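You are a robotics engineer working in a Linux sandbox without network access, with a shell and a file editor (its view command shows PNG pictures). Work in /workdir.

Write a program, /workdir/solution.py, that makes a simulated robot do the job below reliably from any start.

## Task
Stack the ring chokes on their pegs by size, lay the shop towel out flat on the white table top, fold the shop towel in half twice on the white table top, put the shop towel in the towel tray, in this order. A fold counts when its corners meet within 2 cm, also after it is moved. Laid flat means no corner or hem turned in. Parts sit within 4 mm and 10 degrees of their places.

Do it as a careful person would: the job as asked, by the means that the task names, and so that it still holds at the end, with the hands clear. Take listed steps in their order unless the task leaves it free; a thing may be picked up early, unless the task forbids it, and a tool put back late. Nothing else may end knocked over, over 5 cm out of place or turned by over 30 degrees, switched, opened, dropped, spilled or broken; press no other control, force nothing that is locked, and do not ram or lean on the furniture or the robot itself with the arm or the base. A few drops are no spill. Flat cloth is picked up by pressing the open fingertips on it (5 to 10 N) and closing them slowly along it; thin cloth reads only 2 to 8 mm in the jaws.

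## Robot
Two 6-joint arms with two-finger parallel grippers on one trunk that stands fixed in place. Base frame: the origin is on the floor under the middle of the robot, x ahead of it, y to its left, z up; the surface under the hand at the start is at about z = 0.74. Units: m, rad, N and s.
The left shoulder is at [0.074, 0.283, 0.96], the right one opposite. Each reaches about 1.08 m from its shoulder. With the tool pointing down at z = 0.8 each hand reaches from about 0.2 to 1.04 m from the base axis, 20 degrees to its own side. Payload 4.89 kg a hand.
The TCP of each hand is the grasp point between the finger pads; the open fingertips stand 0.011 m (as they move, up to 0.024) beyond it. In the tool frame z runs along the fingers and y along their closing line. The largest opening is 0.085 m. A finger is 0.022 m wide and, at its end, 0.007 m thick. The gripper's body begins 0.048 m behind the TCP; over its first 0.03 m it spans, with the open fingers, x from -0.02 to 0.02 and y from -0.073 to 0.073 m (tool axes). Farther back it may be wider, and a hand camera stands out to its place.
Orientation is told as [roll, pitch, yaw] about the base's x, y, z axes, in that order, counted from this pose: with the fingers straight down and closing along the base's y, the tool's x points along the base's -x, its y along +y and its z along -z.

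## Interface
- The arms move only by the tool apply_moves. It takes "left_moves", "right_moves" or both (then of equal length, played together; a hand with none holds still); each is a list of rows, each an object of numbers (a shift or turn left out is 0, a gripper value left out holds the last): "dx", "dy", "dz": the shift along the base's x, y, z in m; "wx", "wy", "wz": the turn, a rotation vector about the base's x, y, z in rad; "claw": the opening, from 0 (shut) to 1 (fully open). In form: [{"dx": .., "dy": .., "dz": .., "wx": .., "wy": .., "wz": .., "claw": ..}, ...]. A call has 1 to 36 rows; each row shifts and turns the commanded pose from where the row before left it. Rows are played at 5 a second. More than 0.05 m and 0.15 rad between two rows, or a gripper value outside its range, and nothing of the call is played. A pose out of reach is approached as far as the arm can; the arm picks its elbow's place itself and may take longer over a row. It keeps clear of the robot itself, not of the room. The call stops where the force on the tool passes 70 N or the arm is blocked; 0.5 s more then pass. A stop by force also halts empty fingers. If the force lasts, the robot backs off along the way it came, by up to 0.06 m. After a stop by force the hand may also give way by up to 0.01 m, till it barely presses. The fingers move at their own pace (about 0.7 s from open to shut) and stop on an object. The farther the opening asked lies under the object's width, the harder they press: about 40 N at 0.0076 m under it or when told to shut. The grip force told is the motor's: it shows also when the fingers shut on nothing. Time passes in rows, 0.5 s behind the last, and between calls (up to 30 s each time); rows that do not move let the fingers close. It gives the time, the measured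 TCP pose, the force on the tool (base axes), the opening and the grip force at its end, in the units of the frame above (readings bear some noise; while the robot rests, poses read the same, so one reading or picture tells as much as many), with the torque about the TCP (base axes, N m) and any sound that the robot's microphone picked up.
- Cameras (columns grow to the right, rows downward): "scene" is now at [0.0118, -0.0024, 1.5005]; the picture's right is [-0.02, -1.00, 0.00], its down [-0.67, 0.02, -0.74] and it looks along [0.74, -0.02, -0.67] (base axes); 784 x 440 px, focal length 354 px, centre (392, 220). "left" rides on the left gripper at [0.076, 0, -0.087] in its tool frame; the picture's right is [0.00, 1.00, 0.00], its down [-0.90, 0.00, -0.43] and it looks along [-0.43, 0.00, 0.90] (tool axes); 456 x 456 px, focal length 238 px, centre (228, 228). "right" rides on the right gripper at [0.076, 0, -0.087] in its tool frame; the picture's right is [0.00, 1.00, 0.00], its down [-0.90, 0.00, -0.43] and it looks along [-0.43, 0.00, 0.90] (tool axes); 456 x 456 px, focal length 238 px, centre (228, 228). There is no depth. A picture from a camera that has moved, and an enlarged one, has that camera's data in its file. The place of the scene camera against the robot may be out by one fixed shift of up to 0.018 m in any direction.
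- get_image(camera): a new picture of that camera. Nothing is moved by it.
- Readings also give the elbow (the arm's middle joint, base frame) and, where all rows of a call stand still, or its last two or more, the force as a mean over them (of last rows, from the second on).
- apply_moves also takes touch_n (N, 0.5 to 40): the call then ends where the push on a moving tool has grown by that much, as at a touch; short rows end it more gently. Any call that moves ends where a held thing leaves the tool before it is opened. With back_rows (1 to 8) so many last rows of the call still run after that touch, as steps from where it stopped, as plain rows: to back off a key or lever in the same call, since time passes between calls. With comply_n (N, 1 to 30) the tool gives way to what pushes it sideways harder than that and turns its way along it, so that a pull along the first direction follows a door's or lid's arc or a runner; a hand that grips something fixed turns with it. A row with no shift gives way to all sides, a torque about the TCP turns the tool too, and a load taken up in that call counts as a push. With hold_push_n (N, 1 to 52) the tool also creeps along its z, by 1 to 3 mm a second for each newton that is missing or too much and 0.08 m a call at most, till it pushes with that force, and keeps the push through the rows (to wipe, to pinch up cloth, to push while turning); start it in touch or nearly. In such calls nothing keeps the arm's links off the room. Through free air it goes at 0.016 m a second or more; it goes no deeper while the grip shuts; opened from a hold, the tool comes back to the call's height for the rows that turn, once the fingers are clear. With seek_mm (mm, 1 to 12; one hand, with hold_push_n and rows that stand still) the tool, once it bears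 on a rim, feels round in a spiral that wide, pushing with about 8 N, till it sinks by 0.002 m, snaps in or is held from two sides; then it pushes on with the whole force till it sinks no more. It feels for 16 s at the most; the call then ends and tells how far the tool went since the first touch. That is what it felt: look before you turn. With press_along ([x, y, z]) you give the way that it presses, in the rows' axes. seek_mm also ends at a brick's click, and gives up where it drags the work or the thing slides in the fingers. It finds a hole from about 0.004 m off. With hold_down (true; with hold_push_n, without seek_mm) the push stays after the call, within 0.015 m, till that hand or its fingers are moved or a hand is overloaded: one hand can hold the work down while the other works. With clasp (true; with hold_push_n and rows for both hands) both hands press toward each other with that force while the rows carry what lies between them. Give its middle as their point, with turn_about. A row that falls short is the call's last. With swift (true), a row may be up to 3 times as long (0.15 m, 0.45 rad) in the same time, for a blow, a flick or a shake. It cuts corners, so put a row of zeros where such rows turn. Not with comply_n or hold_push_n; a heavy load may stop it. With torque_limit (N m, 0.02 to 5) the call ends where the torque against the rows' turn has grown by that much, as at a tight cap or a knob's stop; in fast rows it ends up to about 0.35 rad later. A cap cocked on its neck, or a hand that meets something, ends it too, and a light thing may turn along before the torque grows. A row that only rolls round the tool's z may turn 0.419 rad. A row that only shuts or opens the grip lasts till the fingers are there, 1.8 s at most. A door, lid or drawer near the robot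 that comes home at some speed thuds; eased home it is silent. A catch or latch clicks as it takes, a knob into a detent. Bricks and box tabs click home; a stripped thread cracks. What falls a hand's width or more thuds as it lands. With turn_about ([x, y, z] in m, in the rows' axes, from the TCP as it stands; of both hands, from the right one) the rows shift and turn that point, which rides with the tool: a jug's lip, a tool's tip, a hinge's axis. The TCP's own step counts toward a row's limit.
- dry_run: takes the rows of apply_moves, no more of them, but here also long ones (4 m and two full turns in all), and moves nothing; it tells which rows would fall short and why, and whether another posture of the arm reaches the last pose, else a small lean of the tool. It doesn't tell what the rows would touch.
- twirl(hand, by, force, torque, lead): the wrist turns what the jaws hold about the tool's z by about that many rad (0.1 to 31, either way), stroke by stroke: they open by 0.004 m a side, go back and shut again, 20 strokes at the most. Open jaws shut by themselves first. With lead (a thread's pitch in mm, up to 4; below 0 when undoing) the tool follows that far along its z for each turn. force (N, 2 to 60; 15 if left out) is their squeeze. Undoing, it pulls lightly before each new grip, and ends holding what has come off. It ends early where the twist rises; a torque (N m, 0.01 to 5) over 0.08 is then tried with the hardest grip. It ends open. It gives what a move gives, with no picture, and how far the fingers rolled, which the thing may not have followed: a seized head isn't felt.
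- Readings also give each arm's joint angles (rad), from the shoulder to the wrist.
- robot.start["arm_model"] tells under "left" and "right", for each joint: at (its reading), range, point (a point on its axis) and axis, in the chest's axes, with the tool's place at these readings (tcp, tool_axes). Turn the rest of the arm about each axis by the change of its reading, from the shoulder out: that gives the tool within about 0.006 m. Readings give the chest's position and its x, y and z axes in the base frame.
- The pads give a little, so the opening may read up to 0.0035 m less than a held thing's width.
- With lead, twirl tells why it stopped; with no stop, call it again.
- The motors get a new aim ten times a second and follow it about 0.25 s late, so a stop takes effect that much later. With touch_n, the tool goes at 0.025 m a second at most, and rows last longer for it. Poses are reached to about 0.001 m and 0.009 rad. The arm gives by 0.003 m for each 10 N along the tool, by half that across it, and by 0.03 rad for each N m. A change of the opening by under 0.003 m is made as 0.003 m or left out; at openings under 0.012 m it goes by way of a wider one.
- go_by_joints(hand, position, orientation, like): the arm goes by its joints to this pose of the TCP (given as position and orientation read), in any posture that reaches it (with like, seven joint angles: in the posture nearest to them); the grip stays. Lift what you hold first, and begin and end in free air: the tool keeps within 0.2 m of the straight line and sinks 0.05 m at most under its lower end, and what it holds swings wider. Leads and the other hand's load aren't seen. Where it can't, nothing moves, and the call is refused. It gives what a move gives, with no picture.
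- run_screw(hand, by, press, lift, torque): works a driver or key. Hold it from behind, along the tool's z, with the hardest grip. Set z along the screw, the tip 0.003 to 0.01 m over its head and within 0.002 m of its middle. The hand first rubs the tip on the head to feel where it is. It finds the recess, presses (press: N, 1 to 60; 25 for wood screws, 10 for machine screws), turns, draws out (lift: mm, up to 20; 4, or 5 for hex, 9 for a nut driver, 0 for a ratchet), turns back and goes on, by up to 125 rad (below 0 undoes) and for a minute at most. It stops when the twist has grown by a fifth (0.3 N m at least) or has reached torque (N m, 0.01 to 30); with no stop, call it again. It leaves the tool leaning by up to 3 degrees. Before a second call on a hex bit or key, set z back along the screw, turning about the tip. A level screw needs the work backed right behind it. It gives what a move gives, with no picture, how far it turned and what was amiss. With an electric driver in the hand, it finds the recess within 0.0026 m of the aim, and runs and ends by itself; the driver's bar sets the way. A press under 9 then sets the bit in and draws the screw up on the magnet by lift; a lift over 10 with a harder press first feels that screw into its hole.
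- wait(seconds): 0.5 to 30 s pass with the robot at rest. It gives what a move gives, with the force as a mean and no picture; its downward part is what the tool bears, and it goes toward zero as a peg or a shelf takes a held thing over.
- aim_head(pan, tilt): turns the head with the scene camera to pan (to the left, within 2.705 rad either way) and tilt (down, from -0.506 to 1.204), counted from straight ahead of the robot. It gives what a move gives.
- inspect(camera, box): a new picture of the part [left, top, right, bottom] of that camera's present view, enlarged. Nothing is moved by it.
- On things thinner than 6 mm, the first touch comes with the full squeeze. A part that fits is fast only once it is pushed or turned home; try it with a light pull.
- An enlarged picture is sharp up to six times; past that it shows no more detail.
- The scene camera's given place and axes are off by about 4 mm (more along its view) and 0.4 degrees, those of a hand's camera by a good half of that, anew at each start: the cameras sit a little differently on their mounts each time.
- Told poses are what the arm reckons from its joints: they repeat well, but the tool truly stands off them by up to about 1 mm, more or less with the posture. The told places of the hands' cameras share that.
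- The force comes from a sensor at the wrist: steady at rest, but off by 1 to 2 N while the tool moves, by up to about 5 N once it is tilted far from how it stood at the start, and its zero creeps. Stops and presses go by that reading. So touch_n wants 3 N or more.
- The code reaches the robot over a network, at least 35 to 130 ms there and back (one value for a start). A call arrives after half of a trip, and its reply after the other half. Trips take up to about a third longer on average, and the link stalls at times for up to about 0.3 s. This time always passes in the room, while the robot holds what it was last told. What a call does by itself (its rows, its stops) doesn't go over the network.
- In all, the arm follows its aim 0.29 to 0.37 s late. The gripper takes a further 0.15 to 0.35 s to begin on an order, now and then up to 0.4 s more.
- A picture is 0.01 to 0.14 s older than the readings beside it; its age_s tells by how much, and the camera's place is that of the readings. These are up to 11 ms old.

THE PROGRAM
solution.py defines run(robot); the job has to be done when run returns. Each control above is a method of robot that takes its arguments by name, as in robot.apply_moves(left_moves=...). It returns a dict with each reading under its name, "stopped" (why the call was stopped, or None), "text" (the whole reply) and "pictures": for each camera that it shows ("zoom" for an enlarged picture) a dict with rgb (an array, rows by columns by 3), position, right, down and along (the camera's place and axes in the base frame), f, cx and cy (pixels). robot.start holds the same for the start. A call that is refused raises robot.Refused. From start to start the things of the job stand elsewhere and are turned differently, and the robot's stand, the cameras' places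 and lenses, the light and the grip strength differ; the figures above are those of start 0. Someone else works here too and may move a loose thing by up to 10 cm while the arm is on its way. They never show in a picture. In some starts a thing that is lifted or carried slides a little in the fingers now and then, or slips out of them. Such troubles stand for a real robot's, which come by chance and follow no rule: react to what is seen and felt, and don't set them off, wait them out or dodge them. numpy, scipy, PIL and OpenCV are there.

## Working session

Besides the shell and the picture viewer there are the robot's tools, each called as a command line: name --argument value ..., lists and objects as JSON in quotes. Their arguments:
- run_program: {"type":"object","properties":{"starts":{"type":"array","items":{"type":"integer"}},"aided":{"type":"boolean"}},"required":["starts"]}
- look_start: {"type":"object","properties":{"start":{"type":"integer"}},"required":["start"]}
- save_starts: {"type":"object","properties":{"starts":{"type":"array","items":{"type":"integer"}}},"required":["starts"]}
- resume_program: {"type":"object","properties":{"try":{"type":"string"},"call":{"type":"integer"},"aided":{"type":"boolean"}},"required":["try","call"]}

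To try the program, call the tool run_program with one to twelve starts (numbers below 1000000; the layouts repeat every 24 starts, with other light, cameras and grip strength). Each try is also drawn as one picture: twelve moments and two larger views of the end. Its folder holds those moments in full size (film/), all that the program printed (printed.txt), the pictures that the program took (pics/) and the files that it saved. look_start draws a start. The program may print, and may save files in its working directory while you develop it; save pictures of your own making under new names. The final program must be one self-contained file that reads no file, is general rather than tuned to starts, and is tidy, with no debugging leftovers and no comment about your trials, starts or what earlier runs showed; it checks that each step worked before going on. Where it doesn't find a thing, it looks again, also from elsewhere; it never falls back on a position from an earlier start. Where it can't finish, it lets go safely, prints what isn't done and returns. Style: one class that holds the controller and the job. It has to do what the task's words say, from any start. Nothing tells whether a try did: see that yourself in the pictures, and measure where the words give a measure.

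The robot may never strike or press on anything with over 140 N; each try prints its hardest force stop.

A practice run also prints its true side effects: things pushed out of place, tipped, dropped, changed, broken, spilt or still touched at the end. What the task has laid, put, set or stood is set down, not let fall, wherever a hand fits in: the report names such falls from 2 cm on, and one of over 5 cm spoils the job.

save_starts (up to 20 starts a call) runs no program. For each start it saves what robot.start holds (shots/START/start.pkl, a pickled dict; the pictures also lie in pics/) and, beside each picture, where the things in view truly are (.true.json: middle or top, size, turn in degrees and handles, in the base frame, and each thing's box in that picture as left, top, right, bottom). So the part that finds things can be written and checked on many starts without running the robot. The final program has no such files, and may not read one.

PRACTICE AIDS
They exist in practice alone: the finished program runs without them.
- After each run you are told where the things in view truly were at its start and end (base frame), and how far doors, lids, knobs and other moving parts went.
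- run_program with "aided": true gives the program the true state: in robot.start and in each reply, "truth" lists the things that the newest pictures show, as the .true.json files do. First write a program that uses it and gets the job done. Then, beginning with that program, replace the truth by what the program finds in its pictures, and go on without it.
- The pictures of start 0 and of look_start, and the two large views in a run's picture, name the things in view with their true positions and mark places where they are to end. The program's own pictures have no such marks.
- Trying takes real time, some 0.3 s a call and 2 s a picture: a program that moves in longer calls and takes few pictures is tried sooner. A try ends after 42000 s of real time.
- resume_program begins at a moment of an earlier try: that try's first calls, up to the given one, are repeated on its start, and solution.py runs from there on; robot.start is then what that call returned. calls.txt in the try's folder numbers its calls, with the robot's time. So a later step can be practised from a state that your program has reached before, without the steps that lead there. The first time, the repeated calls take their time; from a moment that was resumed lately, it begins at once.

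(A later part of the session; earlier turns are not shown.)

View /workdir/dev/v.png

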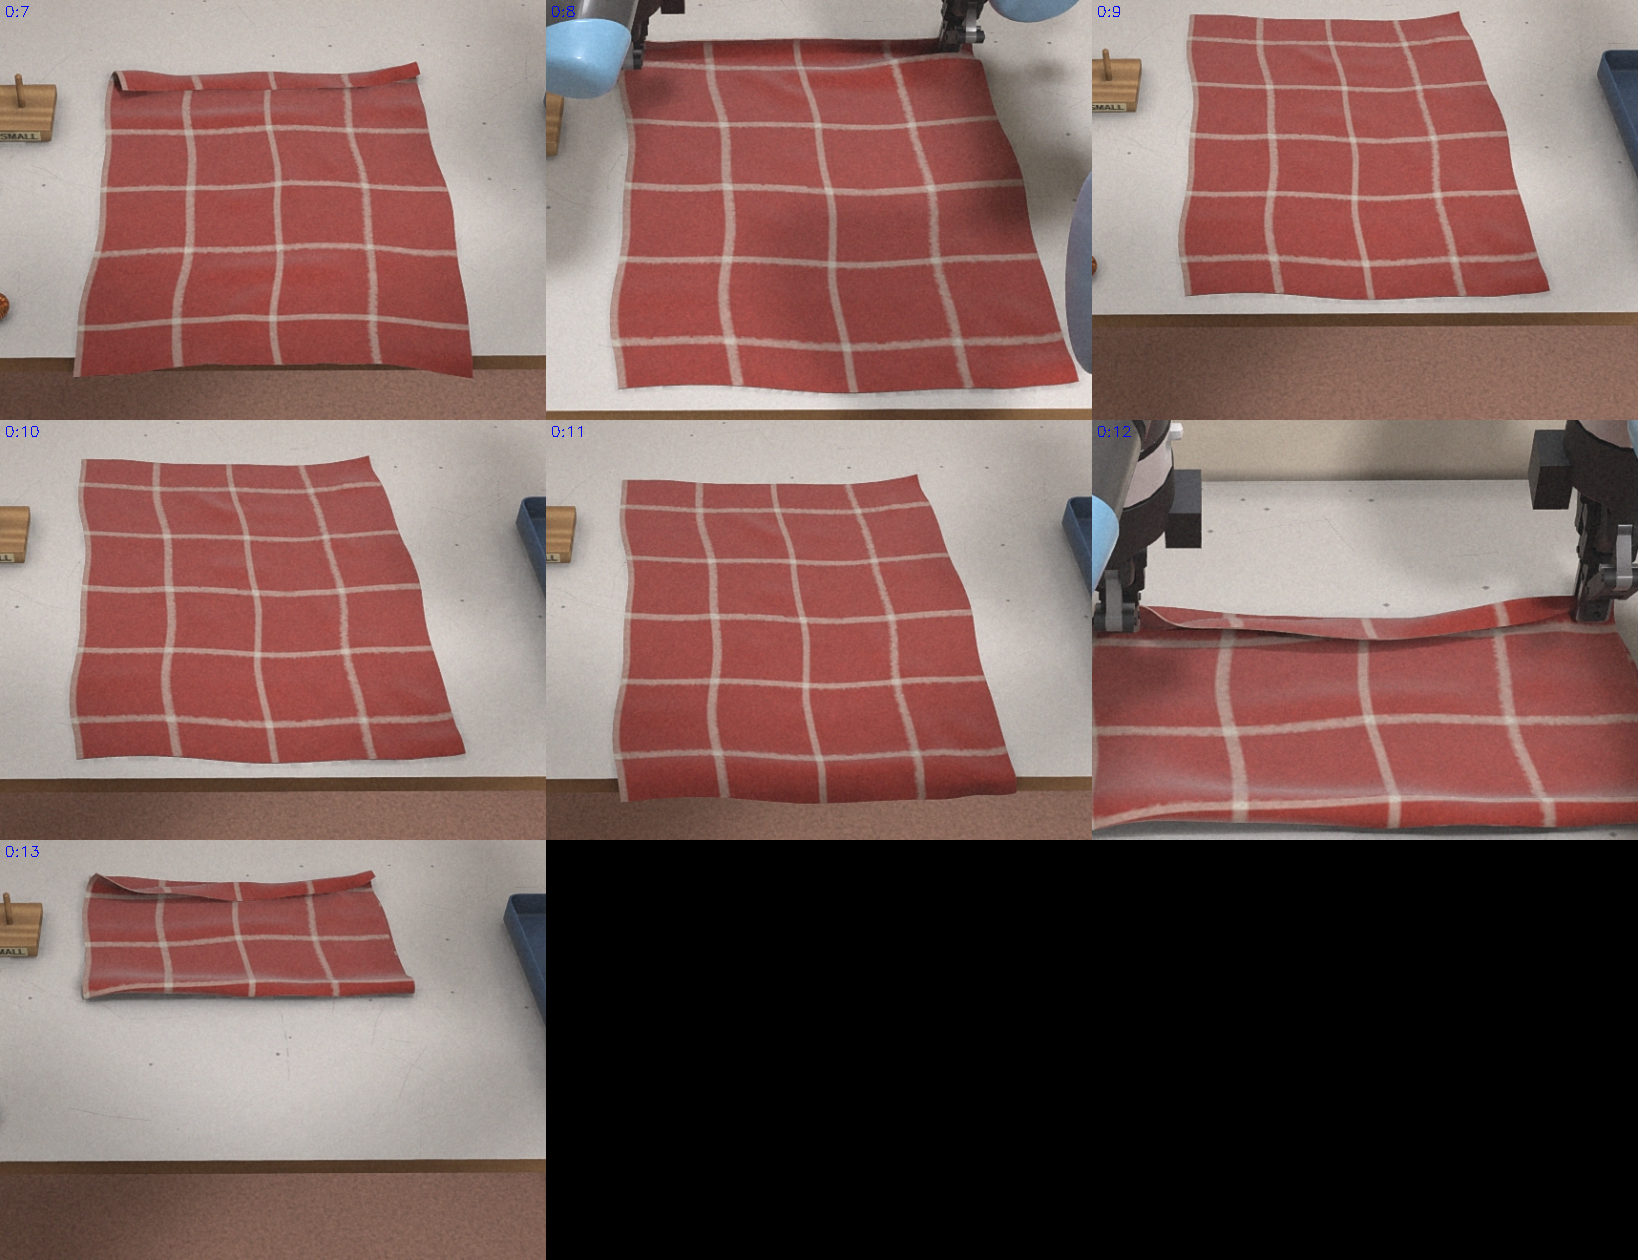

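```bash
cd /workdir; for s in 0 1 2 3 4 5 6 8; do echo "== $s $(grep felt runs/017_start$s/log.txt)"; grep -E "^  (shape|ends|take)" runs/017_start$s/log.txt | sed -E 's/lean[0-9.]+//g; s/maxgap [0-9]+//' | cut -c1-170; done
```

```text
== 0   felt 0.5912 0.5878 [2.3 1.4 0.6]
  shape [ -85. -117. -104. -122.] 0.491 [9. 4. 0. 1.] 33 open 0.46 true-seen [[0,-27,0],[4,-2,0],[-13,9,0],[-7,-7,0]]
  ends [ 585.  -83.  712. -254.] open 0.63 true-seen [[0,-1,-3],[6,-1,0],[-7,-15,0],[-1,4,0]]
  ends [ 564.   47.  574. -170.] open 0.69 true-seen [[4,2,-9],[19,-6,-21],[-23,-11,0],[-28,17,0]]
  take t126 n61 l:w1.9 [593,47,749]  r:w1.9 [592,-170,748]  open 0.69  [[929,96,741],[572,65,763],[580,-203,751],[928,-209,741]]
  shape [ 11.   6.   0. -18.] 0.947 [ 3.  0. inf  2.] 46 open 0.89 true-seen [[0,2,0],[2,0,0],[-37,2,16],[-52,-8,22]]
  ends [ 610.   82.  632. -229.] open 0.89 true-seen [[-1,1,0],[3,-1,0],[-38,1,16],[-52,-8,22]]
  ends [ 568.   78.  565. -227.] open 0.93 true-seen [[1,1,-3],[9,-4,-10],[-33,4,10],[-50,-11,15]]
  take t180 n89 l:w1.9 [593,78,748]  r:w1.9 [593,-227,748]  open 0.93  [[575,97,760],[950,70,756],[983,-270,751],[574,-249,762]]
  shape [10.  6.  8.  4.] 1.052 [0. 3. 0. 5.] 19 open 1.0 true-seen [[0,1,0],[3,-1,0],[-2,3,5],[2,4,0]]
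  ends [ 610.   55.  608. -255.] open 1.0 true-seen [[-1,0,0],[3,-1,0],[-3,3,5],[2,4,0]]
  ends [ 564.   54.  566. -250.] open 1.0 true-seen [[5,1,-9],[13,-6,-13],[-3,3,5],[3,4,0]]
  take t233 n115 l:w1.9 [593,53,748]  r:w8.8 [593,-250,748]  open 0.97  [[1027,95,741],[572,66,763],[578,-256,764],[1025,-256,746]]
  ends [ 636.    6.  644. -164.] open 0.49 true-seen [[13,-188,21],[3,-2,3],[7,0,0],[-13,-160,34]]
  ends [ 567.   55.  562. -114.] open 0.49 true-seen [[-3,-188,8],[9,-2,-8],[7,-1,0],[-23,-158,34]]
  take t302 n142 l:w2.9 [592,55,748]  r:w3.2 [592,-115,748]  open 0.48  [[914,-182,741],[903,-117,772],[572,-124,764],[573,-134,761]]
  take t366 n169 r:w4.5 [592,-190,749]  open 0.24  [[575,-280,742],[573,-271,749],[606,-274,745],[580,-257,753]]
  take t413 n191 r:w3.2 [593,-186,749]  open 0.21  [[773,-242,752],[783,-229,751],[758,-237,741],[728,-164,741]]
== 1   felt 0.5913 0.5903 [-1.4  0.2  3.3]
  shape [ -94. -116. -108. -119.] 0.471 [11.  0.  0.  0.] 31 open 0.45 true-seen [[-15,-21,0],[-3,-5,0],[-15,-4,0],[-15,-13,0]]
  ends [ 596.  -94.  707. -211.] open 0.6 true-seen [[-4,-3,-1],[-1,0,0],[-1,-5,0],[-1,2,0]]
  ends [ 566.   45.  632. -249.] open 0.71 true-seen [[4,3,-9],[17,5,0],[-15,-18,0],[-24,14,0]]
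  ends [ 567.   51.  556. -235.] open 0.74 true-seen [[3,1,-7],[35,-9,-27],[-27,-12,0],[-33,12,0]]
  ends [ 568.   52.  555. -234.] open 0.74 true-seen [[2,2,-7],[30,-5,-44],[-27,-11,0],[-33,12,0]]
== 2   felt 0.5913 0.5913 [-1.5 -0.6  1. ]
  shape [ -88. -118. -107. -123.] 0.473 [8. 1. 1. 1.] 32 open 0.45 true-seen [[-14,-25,0],[-4,-7,0],[-13,0,1],[-11,-13,0]]
  ends [ 795.  116.  605. -177.] open 0.57 true-seen [[-20,-2,0],[-1,-8,0],[-3,-4,1],[-49,88,0]]
  ends [ 574.   79.  568. -261.] open 0.66 true-seen [[-16,-21,-7],[6,-10,-8],[-2,-5,0],[-30,-41,0]]
  take t137 n65 l:w3.2 [592,79,748]  r:w2.0 [593,-261,749]  open 0.67  [[576,74,760],[576,-282,760],[850,-309,741],[897,-44,741]]
  shape [  59. -105.   77.  -99.] 0.956 [4. 4. 3. 9.] 19 open 0.93 true-seen [[12,-26,7],[-2,-5,0],[2,-4,0],[5,-29,4]]
  ends [ 590.   41.  598. -318.] open 0.93 true-seen [[12,-26,7],[-3,-5,0],[3,-4,0],[5,-29,4]]
  ends [ 568.   46.  568. -305.] open 0.93 true-seen [[11,-24,9],[7,-9,-10],[2,-5,0],[4,-30,4]]
  take t190 n91 l:w2.8 [593,46,749]  r:w2.0 [592,-304,748]  open 0.93  [[933,65,745],[923,-328,741],[574,-330,761],[582,44,758]]
  shape [  73. -103.   68.  -96.] 0.963 [9. 3. 3. 3.] 15 open 0.94 true-seen [[-7,-30,0],[-3,-6,0],[-2,-3,2],[-14,-29,0]]
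  ends [ 621. -154.  809. -398.] open 0.93 true-seen [[-3,-1,0],[-7,-1,8],[-32,-14,0],[-24,-15,0]]
  ends [ 565.   52.  566. -256.] open 0.93 true-seen [[1,-1,-7],[5,-3,-8],[-32,0,0],[-30,7,0]]
  take t265 n127 l:w2.0 [592,51,749]  r:w2.0 [593,-257,748]  open 0.94  [[964,85,741],[575,64,762],[577,-275,759],[962,-269,741]]
  shape [ 7.  4.  1. -3.] 1.037 [3. 1. 8. 2.] 14 open 1.0 true-seen [[-1,1,0],[-3,-4,0],[-2,-6,0],[3,1,0]]
  ends [ 613.   90.  614. -216.] open 1.0 true-seen [[-1,1,0],[-2,-4,0],[-2,-7,0],[4,0,0]]
  ends [ 572.   78.  568. -226.] open 1.0 true-seen [[-1,3,0],[-1,-3,-2],[-1,-6,0],[5,0,0]]
  take t319 n153 l:w2.0 [592,77,748]  r:w2.0 [592,-226,748]  open 1.0  [[577,99,760],[1032,81,741],[1026,-268,741],[573,-246,761]]
  ends [ 642.   16.  641. -165.] open 0.52 true-seen [[-2,-225,0],[0,-4,0],[0,7,0],[-26,-213,0]]
  ends [ 569.   49.  569. -133.] open 0.51 true-seen [[4,-226,-9],[4,-3,-9],[4,-5,0],[-23,-214,0]]
  take t382 n180 l:w2.8 [592,49,749]  r:w2.8 [592,-133,748]  open 0.51  [[927,-178,741],[923,-165,741],[578,-155,758],[578,-156,760]]
  take t432 n200 r:w4.8 [593,-186,749]  open 0.26  [[564,-277,742],[577,-272,741],[565,-271,747],[565,-275,744]]
  take t480 n222 r:w4.8 [593,-190,749]  open 0.25  [[580,-212,739],[618,-165,741],[565,-268,737],[586,-247,740]]
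== 3   felt 0.5915 0.5858 [-3.4 -0.5 -2.1]
  shape [ -88. -120. -104. -118.] 0.478 [9. 0. 1. 0.] 34 open 0.45 true-seen [[-15,-19,0],[-1,-2,0],[-3,13,0],[-14,-6,0]]
  ends [ 637.  -66.  696. -242.] open 0.56 true-seen [[3,0,0],[14,1,0],[-32,-13,0],[1,5,0]]
  ends [ 563.   49.  575. -132.] open 0.66 true-seen [[6,0,-11],[13,0,-17],[-23,-1,0],[-14,11,0]]
  ends [ 564.   47.  556. -144.] open 0.66 true-seen [[8,2,-11],[5,7,-15],[-23,0,0],[-14,11,0]]
  ends [ 563.   49.  559. -133.] open 0.66 true-seen [[7,1,-10],[17,-1,-22],[-26,-1,0],[-14,11,0]]
  take t151 n74 l:w1.5 [592,49,748]  r:w2.1 [593,-133,750]  open 0.65  [[929,94,741],[572,67,763],[576,-150,762],[926,-189,741]]
  shape [ 14. -12.   1. -24.] 1.004 [3. 2. 2. 2.] 14 open 0.95 true-seen [[3,1,0],[2,1,0],[2,4,3],[5,4,0]]
  ends [ 608.  133.  584. -178.] open 0.95 true-seen [[3,2,0],[3,1,0],[2,5,3],[5,4,0]]
  ends [ 560.   82.  564. -230.] open 1.0 true-seen [[2,2,-2],[7,-1,-2],[1,4,3],[5,3,0]]
  take t209 n102 l:w2.1 [593,81,748]  r:w2.1 [592,-230,748]  open 0.99  [[573,100,762],[1023,93,741],[1029,-252,744],[573,-246,761]]
  shape [ 10.  -4.   3. -13.] 1.032 [1. 2. 0. 7.] 14 open 0.98 true-seen [[2,0,0],[7,0,1],[8,5,0],[4,6,0]]
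  ends [ 606.   54.  601. -255.] open 0.98 true-seen [[2,1,0],[7,0,1],[8,5,0],[4,6,0]]
  ends [ 561.   53.  563. -250.] open 0.99 true-seen [[9,1,-9],[13,-4,-12],[7,4,0],[3,6,0]]
  take t264 n130 l:w2.1 [592,52,748]  r:w2.1 [593,-251,748]  open 1.0  [[1026,97,741],[572,69,763],[585,-272,753],[1034,-251,741]]
  ends [ 630.   -0.  637. -188.] open 0.51 true-seen [[9,-219,6],[7,0,0],[2,11,3],[-9,-209,3]]
  ends [ 565.   50.  566. -136.] open 0.51 true-seen [[2,-220,1],[-2,6,1],[9,2,0],[-20,-212,3]]
  take t325 n157 l:w2.9 [592,49,748]  r:w2.5 [592,-136,750]  open 0.51  [[928,-180,741],[919,-172,744],[572,-146,764],[580,-155,757]]
  take t369 n176 r:w8.4 [593,-185,748]  open 0.26  [[747,-304,741],[738,-296,743],[739,-296,744],[721,-304,746]]
  take t416 n200 r:w1.5 [592,-188,749]  open 0.21  [[572,-284,735],[613,-272,741],[680,-272,745],[696,-270,742]]
== 4   felt 0.5909 0.5923 [-0.7 -3.7  0.7]
  shape [ -86. -118. -106. -120.] 0.48 [9. 1. 1. 1.] 33 open 0.46 true-seen [[-11,-26,0],[-3,-7,0],[-14,1,0],[-12,-13,0]]
  ends [ 773.  105.  638. -144.] open 0.56 true-seen [[-3,2,0],[-4,-4,0],[-21,-6,2],[-17,-25,0]]
  ends [ 571.   94.  572. -196.] open 0.67 true-seen [[-20,-25,-7],[3,-6,-9],[-13,-7,0],[-27,-53,0]]
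  take t126 n65 l:w2.6 [593,93,750]  r:w1.9 [591,-196,749]  open 0.67  [[576,85,761],[578,-219,758],[866,-301,741],[907,12,741]]
  shape [  48. -110.   81.  -96.] 0.945 [ 6.  6.  1. 10.] 20 open 0.92 true-seen [[17,-42,1],[-11,2,10],[0,-4,0],[6,-30,3]]
  ends [ 591.   31.  595. -317.] open 0.92 true-seen [[17,-41,1],[-11,2,10],[-1,-4,0],[6,-30,3]]
  ends [ 570.   47.  570. -294.] open 0.92 true-seen [[15,-39,3],[3,-6,-12],[0,-4,0],[6,-30,3]]
  take t179 n91 l:w2.6 [592,47,748]  r:w1.9 [592,-294,748]  open 0.91  [[937,76,744],[921,-320,741],[570,-315,764],[590,28,751]]
  shape [  82. -102.   54.  -86.] 0.959 [11.  1.  3.  5.] 17 open 0.92 true-seen [[-7,-30,0],[-4,-3,0],[-2,-4,0],[-26,-43,0]]
  ends [ 635. -160.  822. -408.] open 0.93 true-seen [[-4,-1,0],[-7,-6,1],[-52,-14,0],[-27,-14,0]]
  ends [ 566.   50.  569. -255.] open 0.92 true-seen [[3,1,-9],[4,-7,-14],[-43,2,0],[-30,2,0]]
  take t253 n129 l:w1.9 [593,50,748]  r:w1.6 [593,-255,748]  open 0.93  [[964,84,741],[573,64,762],[573,-277,762],[969,-269,741]]
  shape [ 9. 11. 11.  5.] 1.054 [3. 0. 7. 0.] 13 open 1.0 true-seen [[-2,1,0],[-4,-2,0],[-10,-4,4],[-1,-2,4]]
  ends [ 617.   94.  617. -215.] open 1.0 true-seen [[-2,1,0],[-3,-2,0],[-10,-4,4],[0,-2,4]]
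  ends [ 571.   81.  571. -225.] open 1.0 true-seen [[-1,1,-2],[-2,-3,-6],[-8,-3,4],[-1,-2,4]]
  take t302 n155 l:w1.9 [592,81,748]  r:w1.9 [592,-225,747]  open 1.0  [[576,102,759],[1032,84,745],[1027,-269,745],[572,-244,762]]
  ends [ 646.   21.  645. -162.] open 0.51 true-seen [[-7,-225,0],[-1,-2,0],[1,-5,1],[-15,-216,0]]
  ends [ 569.   49.  570. -138.] open 0.52 true-seen [[3,-222,-9],[-1,-3,0],[2,-5,1],[-13,-214,0]]
  take t362 n182 l:w2.6 [592,49,749]  r:w2.6 [592,-138,747]  open 0.51  [[924,-186,742],[922,-164,741],[576,-153,758],[576,-158,760]]
  take t412 n202 r:w4.5 [593,-208,749]  open 0.26  [[562,-271,753],[583,-268,745],[572,-271,762],[566,-273,754]]
  take t458 n226 r:w3.2 [593,-185,751]  open 0.19  [[793,-230,751],[753,-243,753],[803,-209,741],[800,-218,753]]
== 5   felt 0.5914 0.5913 [ 0.2 -2.5  1. ]
  shape [ -84. -115. -105. -118.] 0.479 [9. 0. 1. 1.] 34 open 0.45 true-seen [[-13,-24,0],[-3,-4,0],[-17,-1,2],[-16,-15,0]]
  ends [ 632.  -75.  718. -215.] open 0.58 true-seen [[-3,-1,0],[-10,2,5],[-31,-18,0],[-2,0,0]]
  ends [ 567.   47.  555. -139.] open 0.67 true-seen [[4,1,-8],[19,-1,-41],[-32,-6,0],[-21,14,0]]
  ends [ 567.   50.  560. -138.] open 0.67 true-seen [[1,-1,-8],[19,-2,-36],[-35,-5,0],[-20,14,0]]
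  ends [ 568.   51.  557. -142.] open 0.67 true-seen [[-1,0,-7],[20,0,-37],[-37,-7,0],[-21,14,0]]
== 6   felt 0.5913 0.5908 [0.1 1.  1.3]
  shape [ -84. -119. -107. -121.] 0.473 [9. 0. 1. 0.] 33 open 0.45 true-seen [[-15,-25,0],[0,-7,0],[-9,1,0],[-14,-14,0]]
  ends [ 632.  -37.  701. -238.] open 0.58 true-seen [[-2,-3,0],[6,-6,0],[-29,-21,0],[-2,2,0]]
  ends [ 565.   43.  581. -158.] open 0.68 true-seen [[15,2,-11],[8,-4,-17],[-26,-10,0],[-20,15,0]]
  ends [ 567.   50.  568. -166.] open 0.69 true-seen [[4,-4,-7],[17,-7,-26],[-25,-9,0],[-7,5,0]]
  take t147 n72 l:w2.0 [593,49,748]  r:w2.3 [592,-166,748]  open 0.68  [[930,98,741],[573,63,762],[584,-200,747],[935,-192,741]]
  shape [ 7. 10.  8.  1.] 1.037 [3. 0. 0. 1.] 16 open 0.99 true-seen [[-1,0,0],[-1,-5,0],[-17,1,15],[2,-1,2]]
  ends [ 615.  102.  613. -206.] open 0.99 true-seen [[-1,0,0],[-1,-5,0],[-18,0,15],[2,-1,2]]
  ends [ 570.   80.  571. -225.] open 1.0 true-seen [[-3,-1,-2],[3,-7,-5],[-17,0,15],[3,-1,2]]
  take t201 n100 l:w2.0 [592,80,747]  r:w2.0 [593,-225,748]  open 1.0  [[575,98,760],[1031,84,743],[1017,-266,756],[574,-249,761]]
  ends [ 638.    9.  641. -173.] open 0.52 true-seen [[3,-226,3],[0,-5,3],[6,-6,0],[-17,-211,0]]
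  ends [ 567.   48.  570. -132.] open 0.52 true-seen [[11,-225,0],[3,-5,0],[6,-5,0],[-18,-211,0]]
  take t262 n127 l:w2.7 [592,48,749]  r:w2.7 [593,-132,748]  open 0.51  [[924,-179,741],[926,-164,741],[580,-157,758],[575,-154,762]]
  take t305 n146 r:w3.5 [592,-179,749]  open 0.26  [[749,-296,741],[749,-280,741],[734,-296,744],[744,-295,743]]
  take t384 n183 r:w2.3 [591,-193,748]  open 0.23  [[584,-218,743],[601,-218,741],[588,-243,720],[589,-256,728]]
== 8   felt 0.5916 0.5918 [-3.1  2.6 -1.8]
  shape [ -89. -118. -108. -122.] 0.477 [8. 3. 1. 1.] 32 open 0.45 true-seen [[-8,-28,0],[-1,-12,0],[-13,-1,1],[-9,-14,0]]
  ends [ 601. -162.  774. -247.] open 0.61 true-seen [[-5,-6,0],[-7,-5,3],[-15,-24,0],[-27,2,0]]
  ends [ 562.   47.  553. -176.] open 0.65 true-seen [[6,4,-11],[11,-7,-25],[-25,-19,0],[-17,4,0]]
  ends [ 568.   52.  560. -191.] open 0.66 true-seen [[4,2,-7],[14,-9,-29],[-25,-16,0],[-26,10,0]]
  ends [ 569.   53.  565. -200.] open 0.67 true-seen [[4,2,-7],[10,-6,-27],[-24,-15,0],[-18,4,0]]
  take t160 n79 l:w2.1 [591,52,749]  r:w3.1 [592,-201,748]  open 0.67  [[859,130,741],[575,68,760],[580,-229,746],[925,-180,741]]
  shape [  7. -27.  -9. -30.] 0.956 [ 3.  0. 13.  0.] 13 open 0.93 true-seen [[-2,1,0],[-2,-5,0],[-10,-11,2],[5,-1,0]]
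  ends [ 620.   90.  627. -218.] open 0.93 true-seen [[-1,1,0],[-2,-5,0],[-8,-9,2],[5,-1,0]]
  ends [ 572.   79.  572. -222.] open 1.0 true-seen [[-1,1,-2],[1,-8,-9],[-7,-7,3],[5,-2,0]]
  take t216 n109 l:w2.1 [593,79,748]  r:w2.1 [592,-222,748]  open 0.99  [[576,99,759],[1031,74,741],[1026,-268,744],[573,-248,758]]
  shape [  4. -27.   5. -31.] 0.982 [1. 2. 6. 5.] 19 open 0.96 true-seen [[-2,0,0],[-4,-5,5],[-1,-6,2],[4,0,0]]
  ends [ 614.   71.  602. -231.] open 0.96 true-seen [[-2,1,0],[-3,-5,5],[0,-5,2],[5,0,0]]
  ends [ 568.   70.  569. -226.] open 1.0 true-seen [[2,1,-8],[5,-9,-12],[-8,-3,8],[4,0,0]]
  take t267 n135 l:w2.1 [592,69,748]  r:w3.1 [593,-226,748]  open 0.97  [[1025,107,741],[572,83,762],[591,-241,748],[1022,-243,749]]
  shape [  5. -12.   1. -34.] 0.984 [4. 0. 6. 1.] 13 open 0.95 true-seen [[0,1,0],[-2,-4,0],[-15,-3,14],[5,-1,0]]
  ends [ 613.  100.  614. -207.] open 0.95 true-seen [[-2,1,0],[-2,-4,0],[-15,-2,14],[5,-1,0]]
  ends [ 568.   80.  570. -219.] open 1.0 true-seen [[2,1,-8],[5,-10,-13],[-14,-2,14],[6,-2,0]]
  take t318 n161 l:w2.1 [592,80,748]  r:w2.1 [592,-220,748]  open 1.0  [[577,101,759],[1032,81,741],[1023,-260,755],[572,-247,758]]
  ends [ 639.    3.  645. -180.] open 0.52 true-seen [[7,-204,0],[-3,-5,5],[7,-7,0],[-20,-195,0]]
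  ends [ 573.   50.  570. -133.] open 0.53 true-seen [[2,-206,-6],[2,-5,-4],[6,-7,0],[-24,-199,0]]
  take t379 n188 l:w2.9 [593,50,748]  r:w2.3 [592,-133,748]  open 0.53  [[919,-191,741],[921,-145,741],[579,-136,757],[573,-158,761]]
  take t426 n208 r:w2.9 [592,-188,748]  open 0.27  [[818,-110,741],[771,-110,741],[783,-116,752],[811,-106,742]]
```

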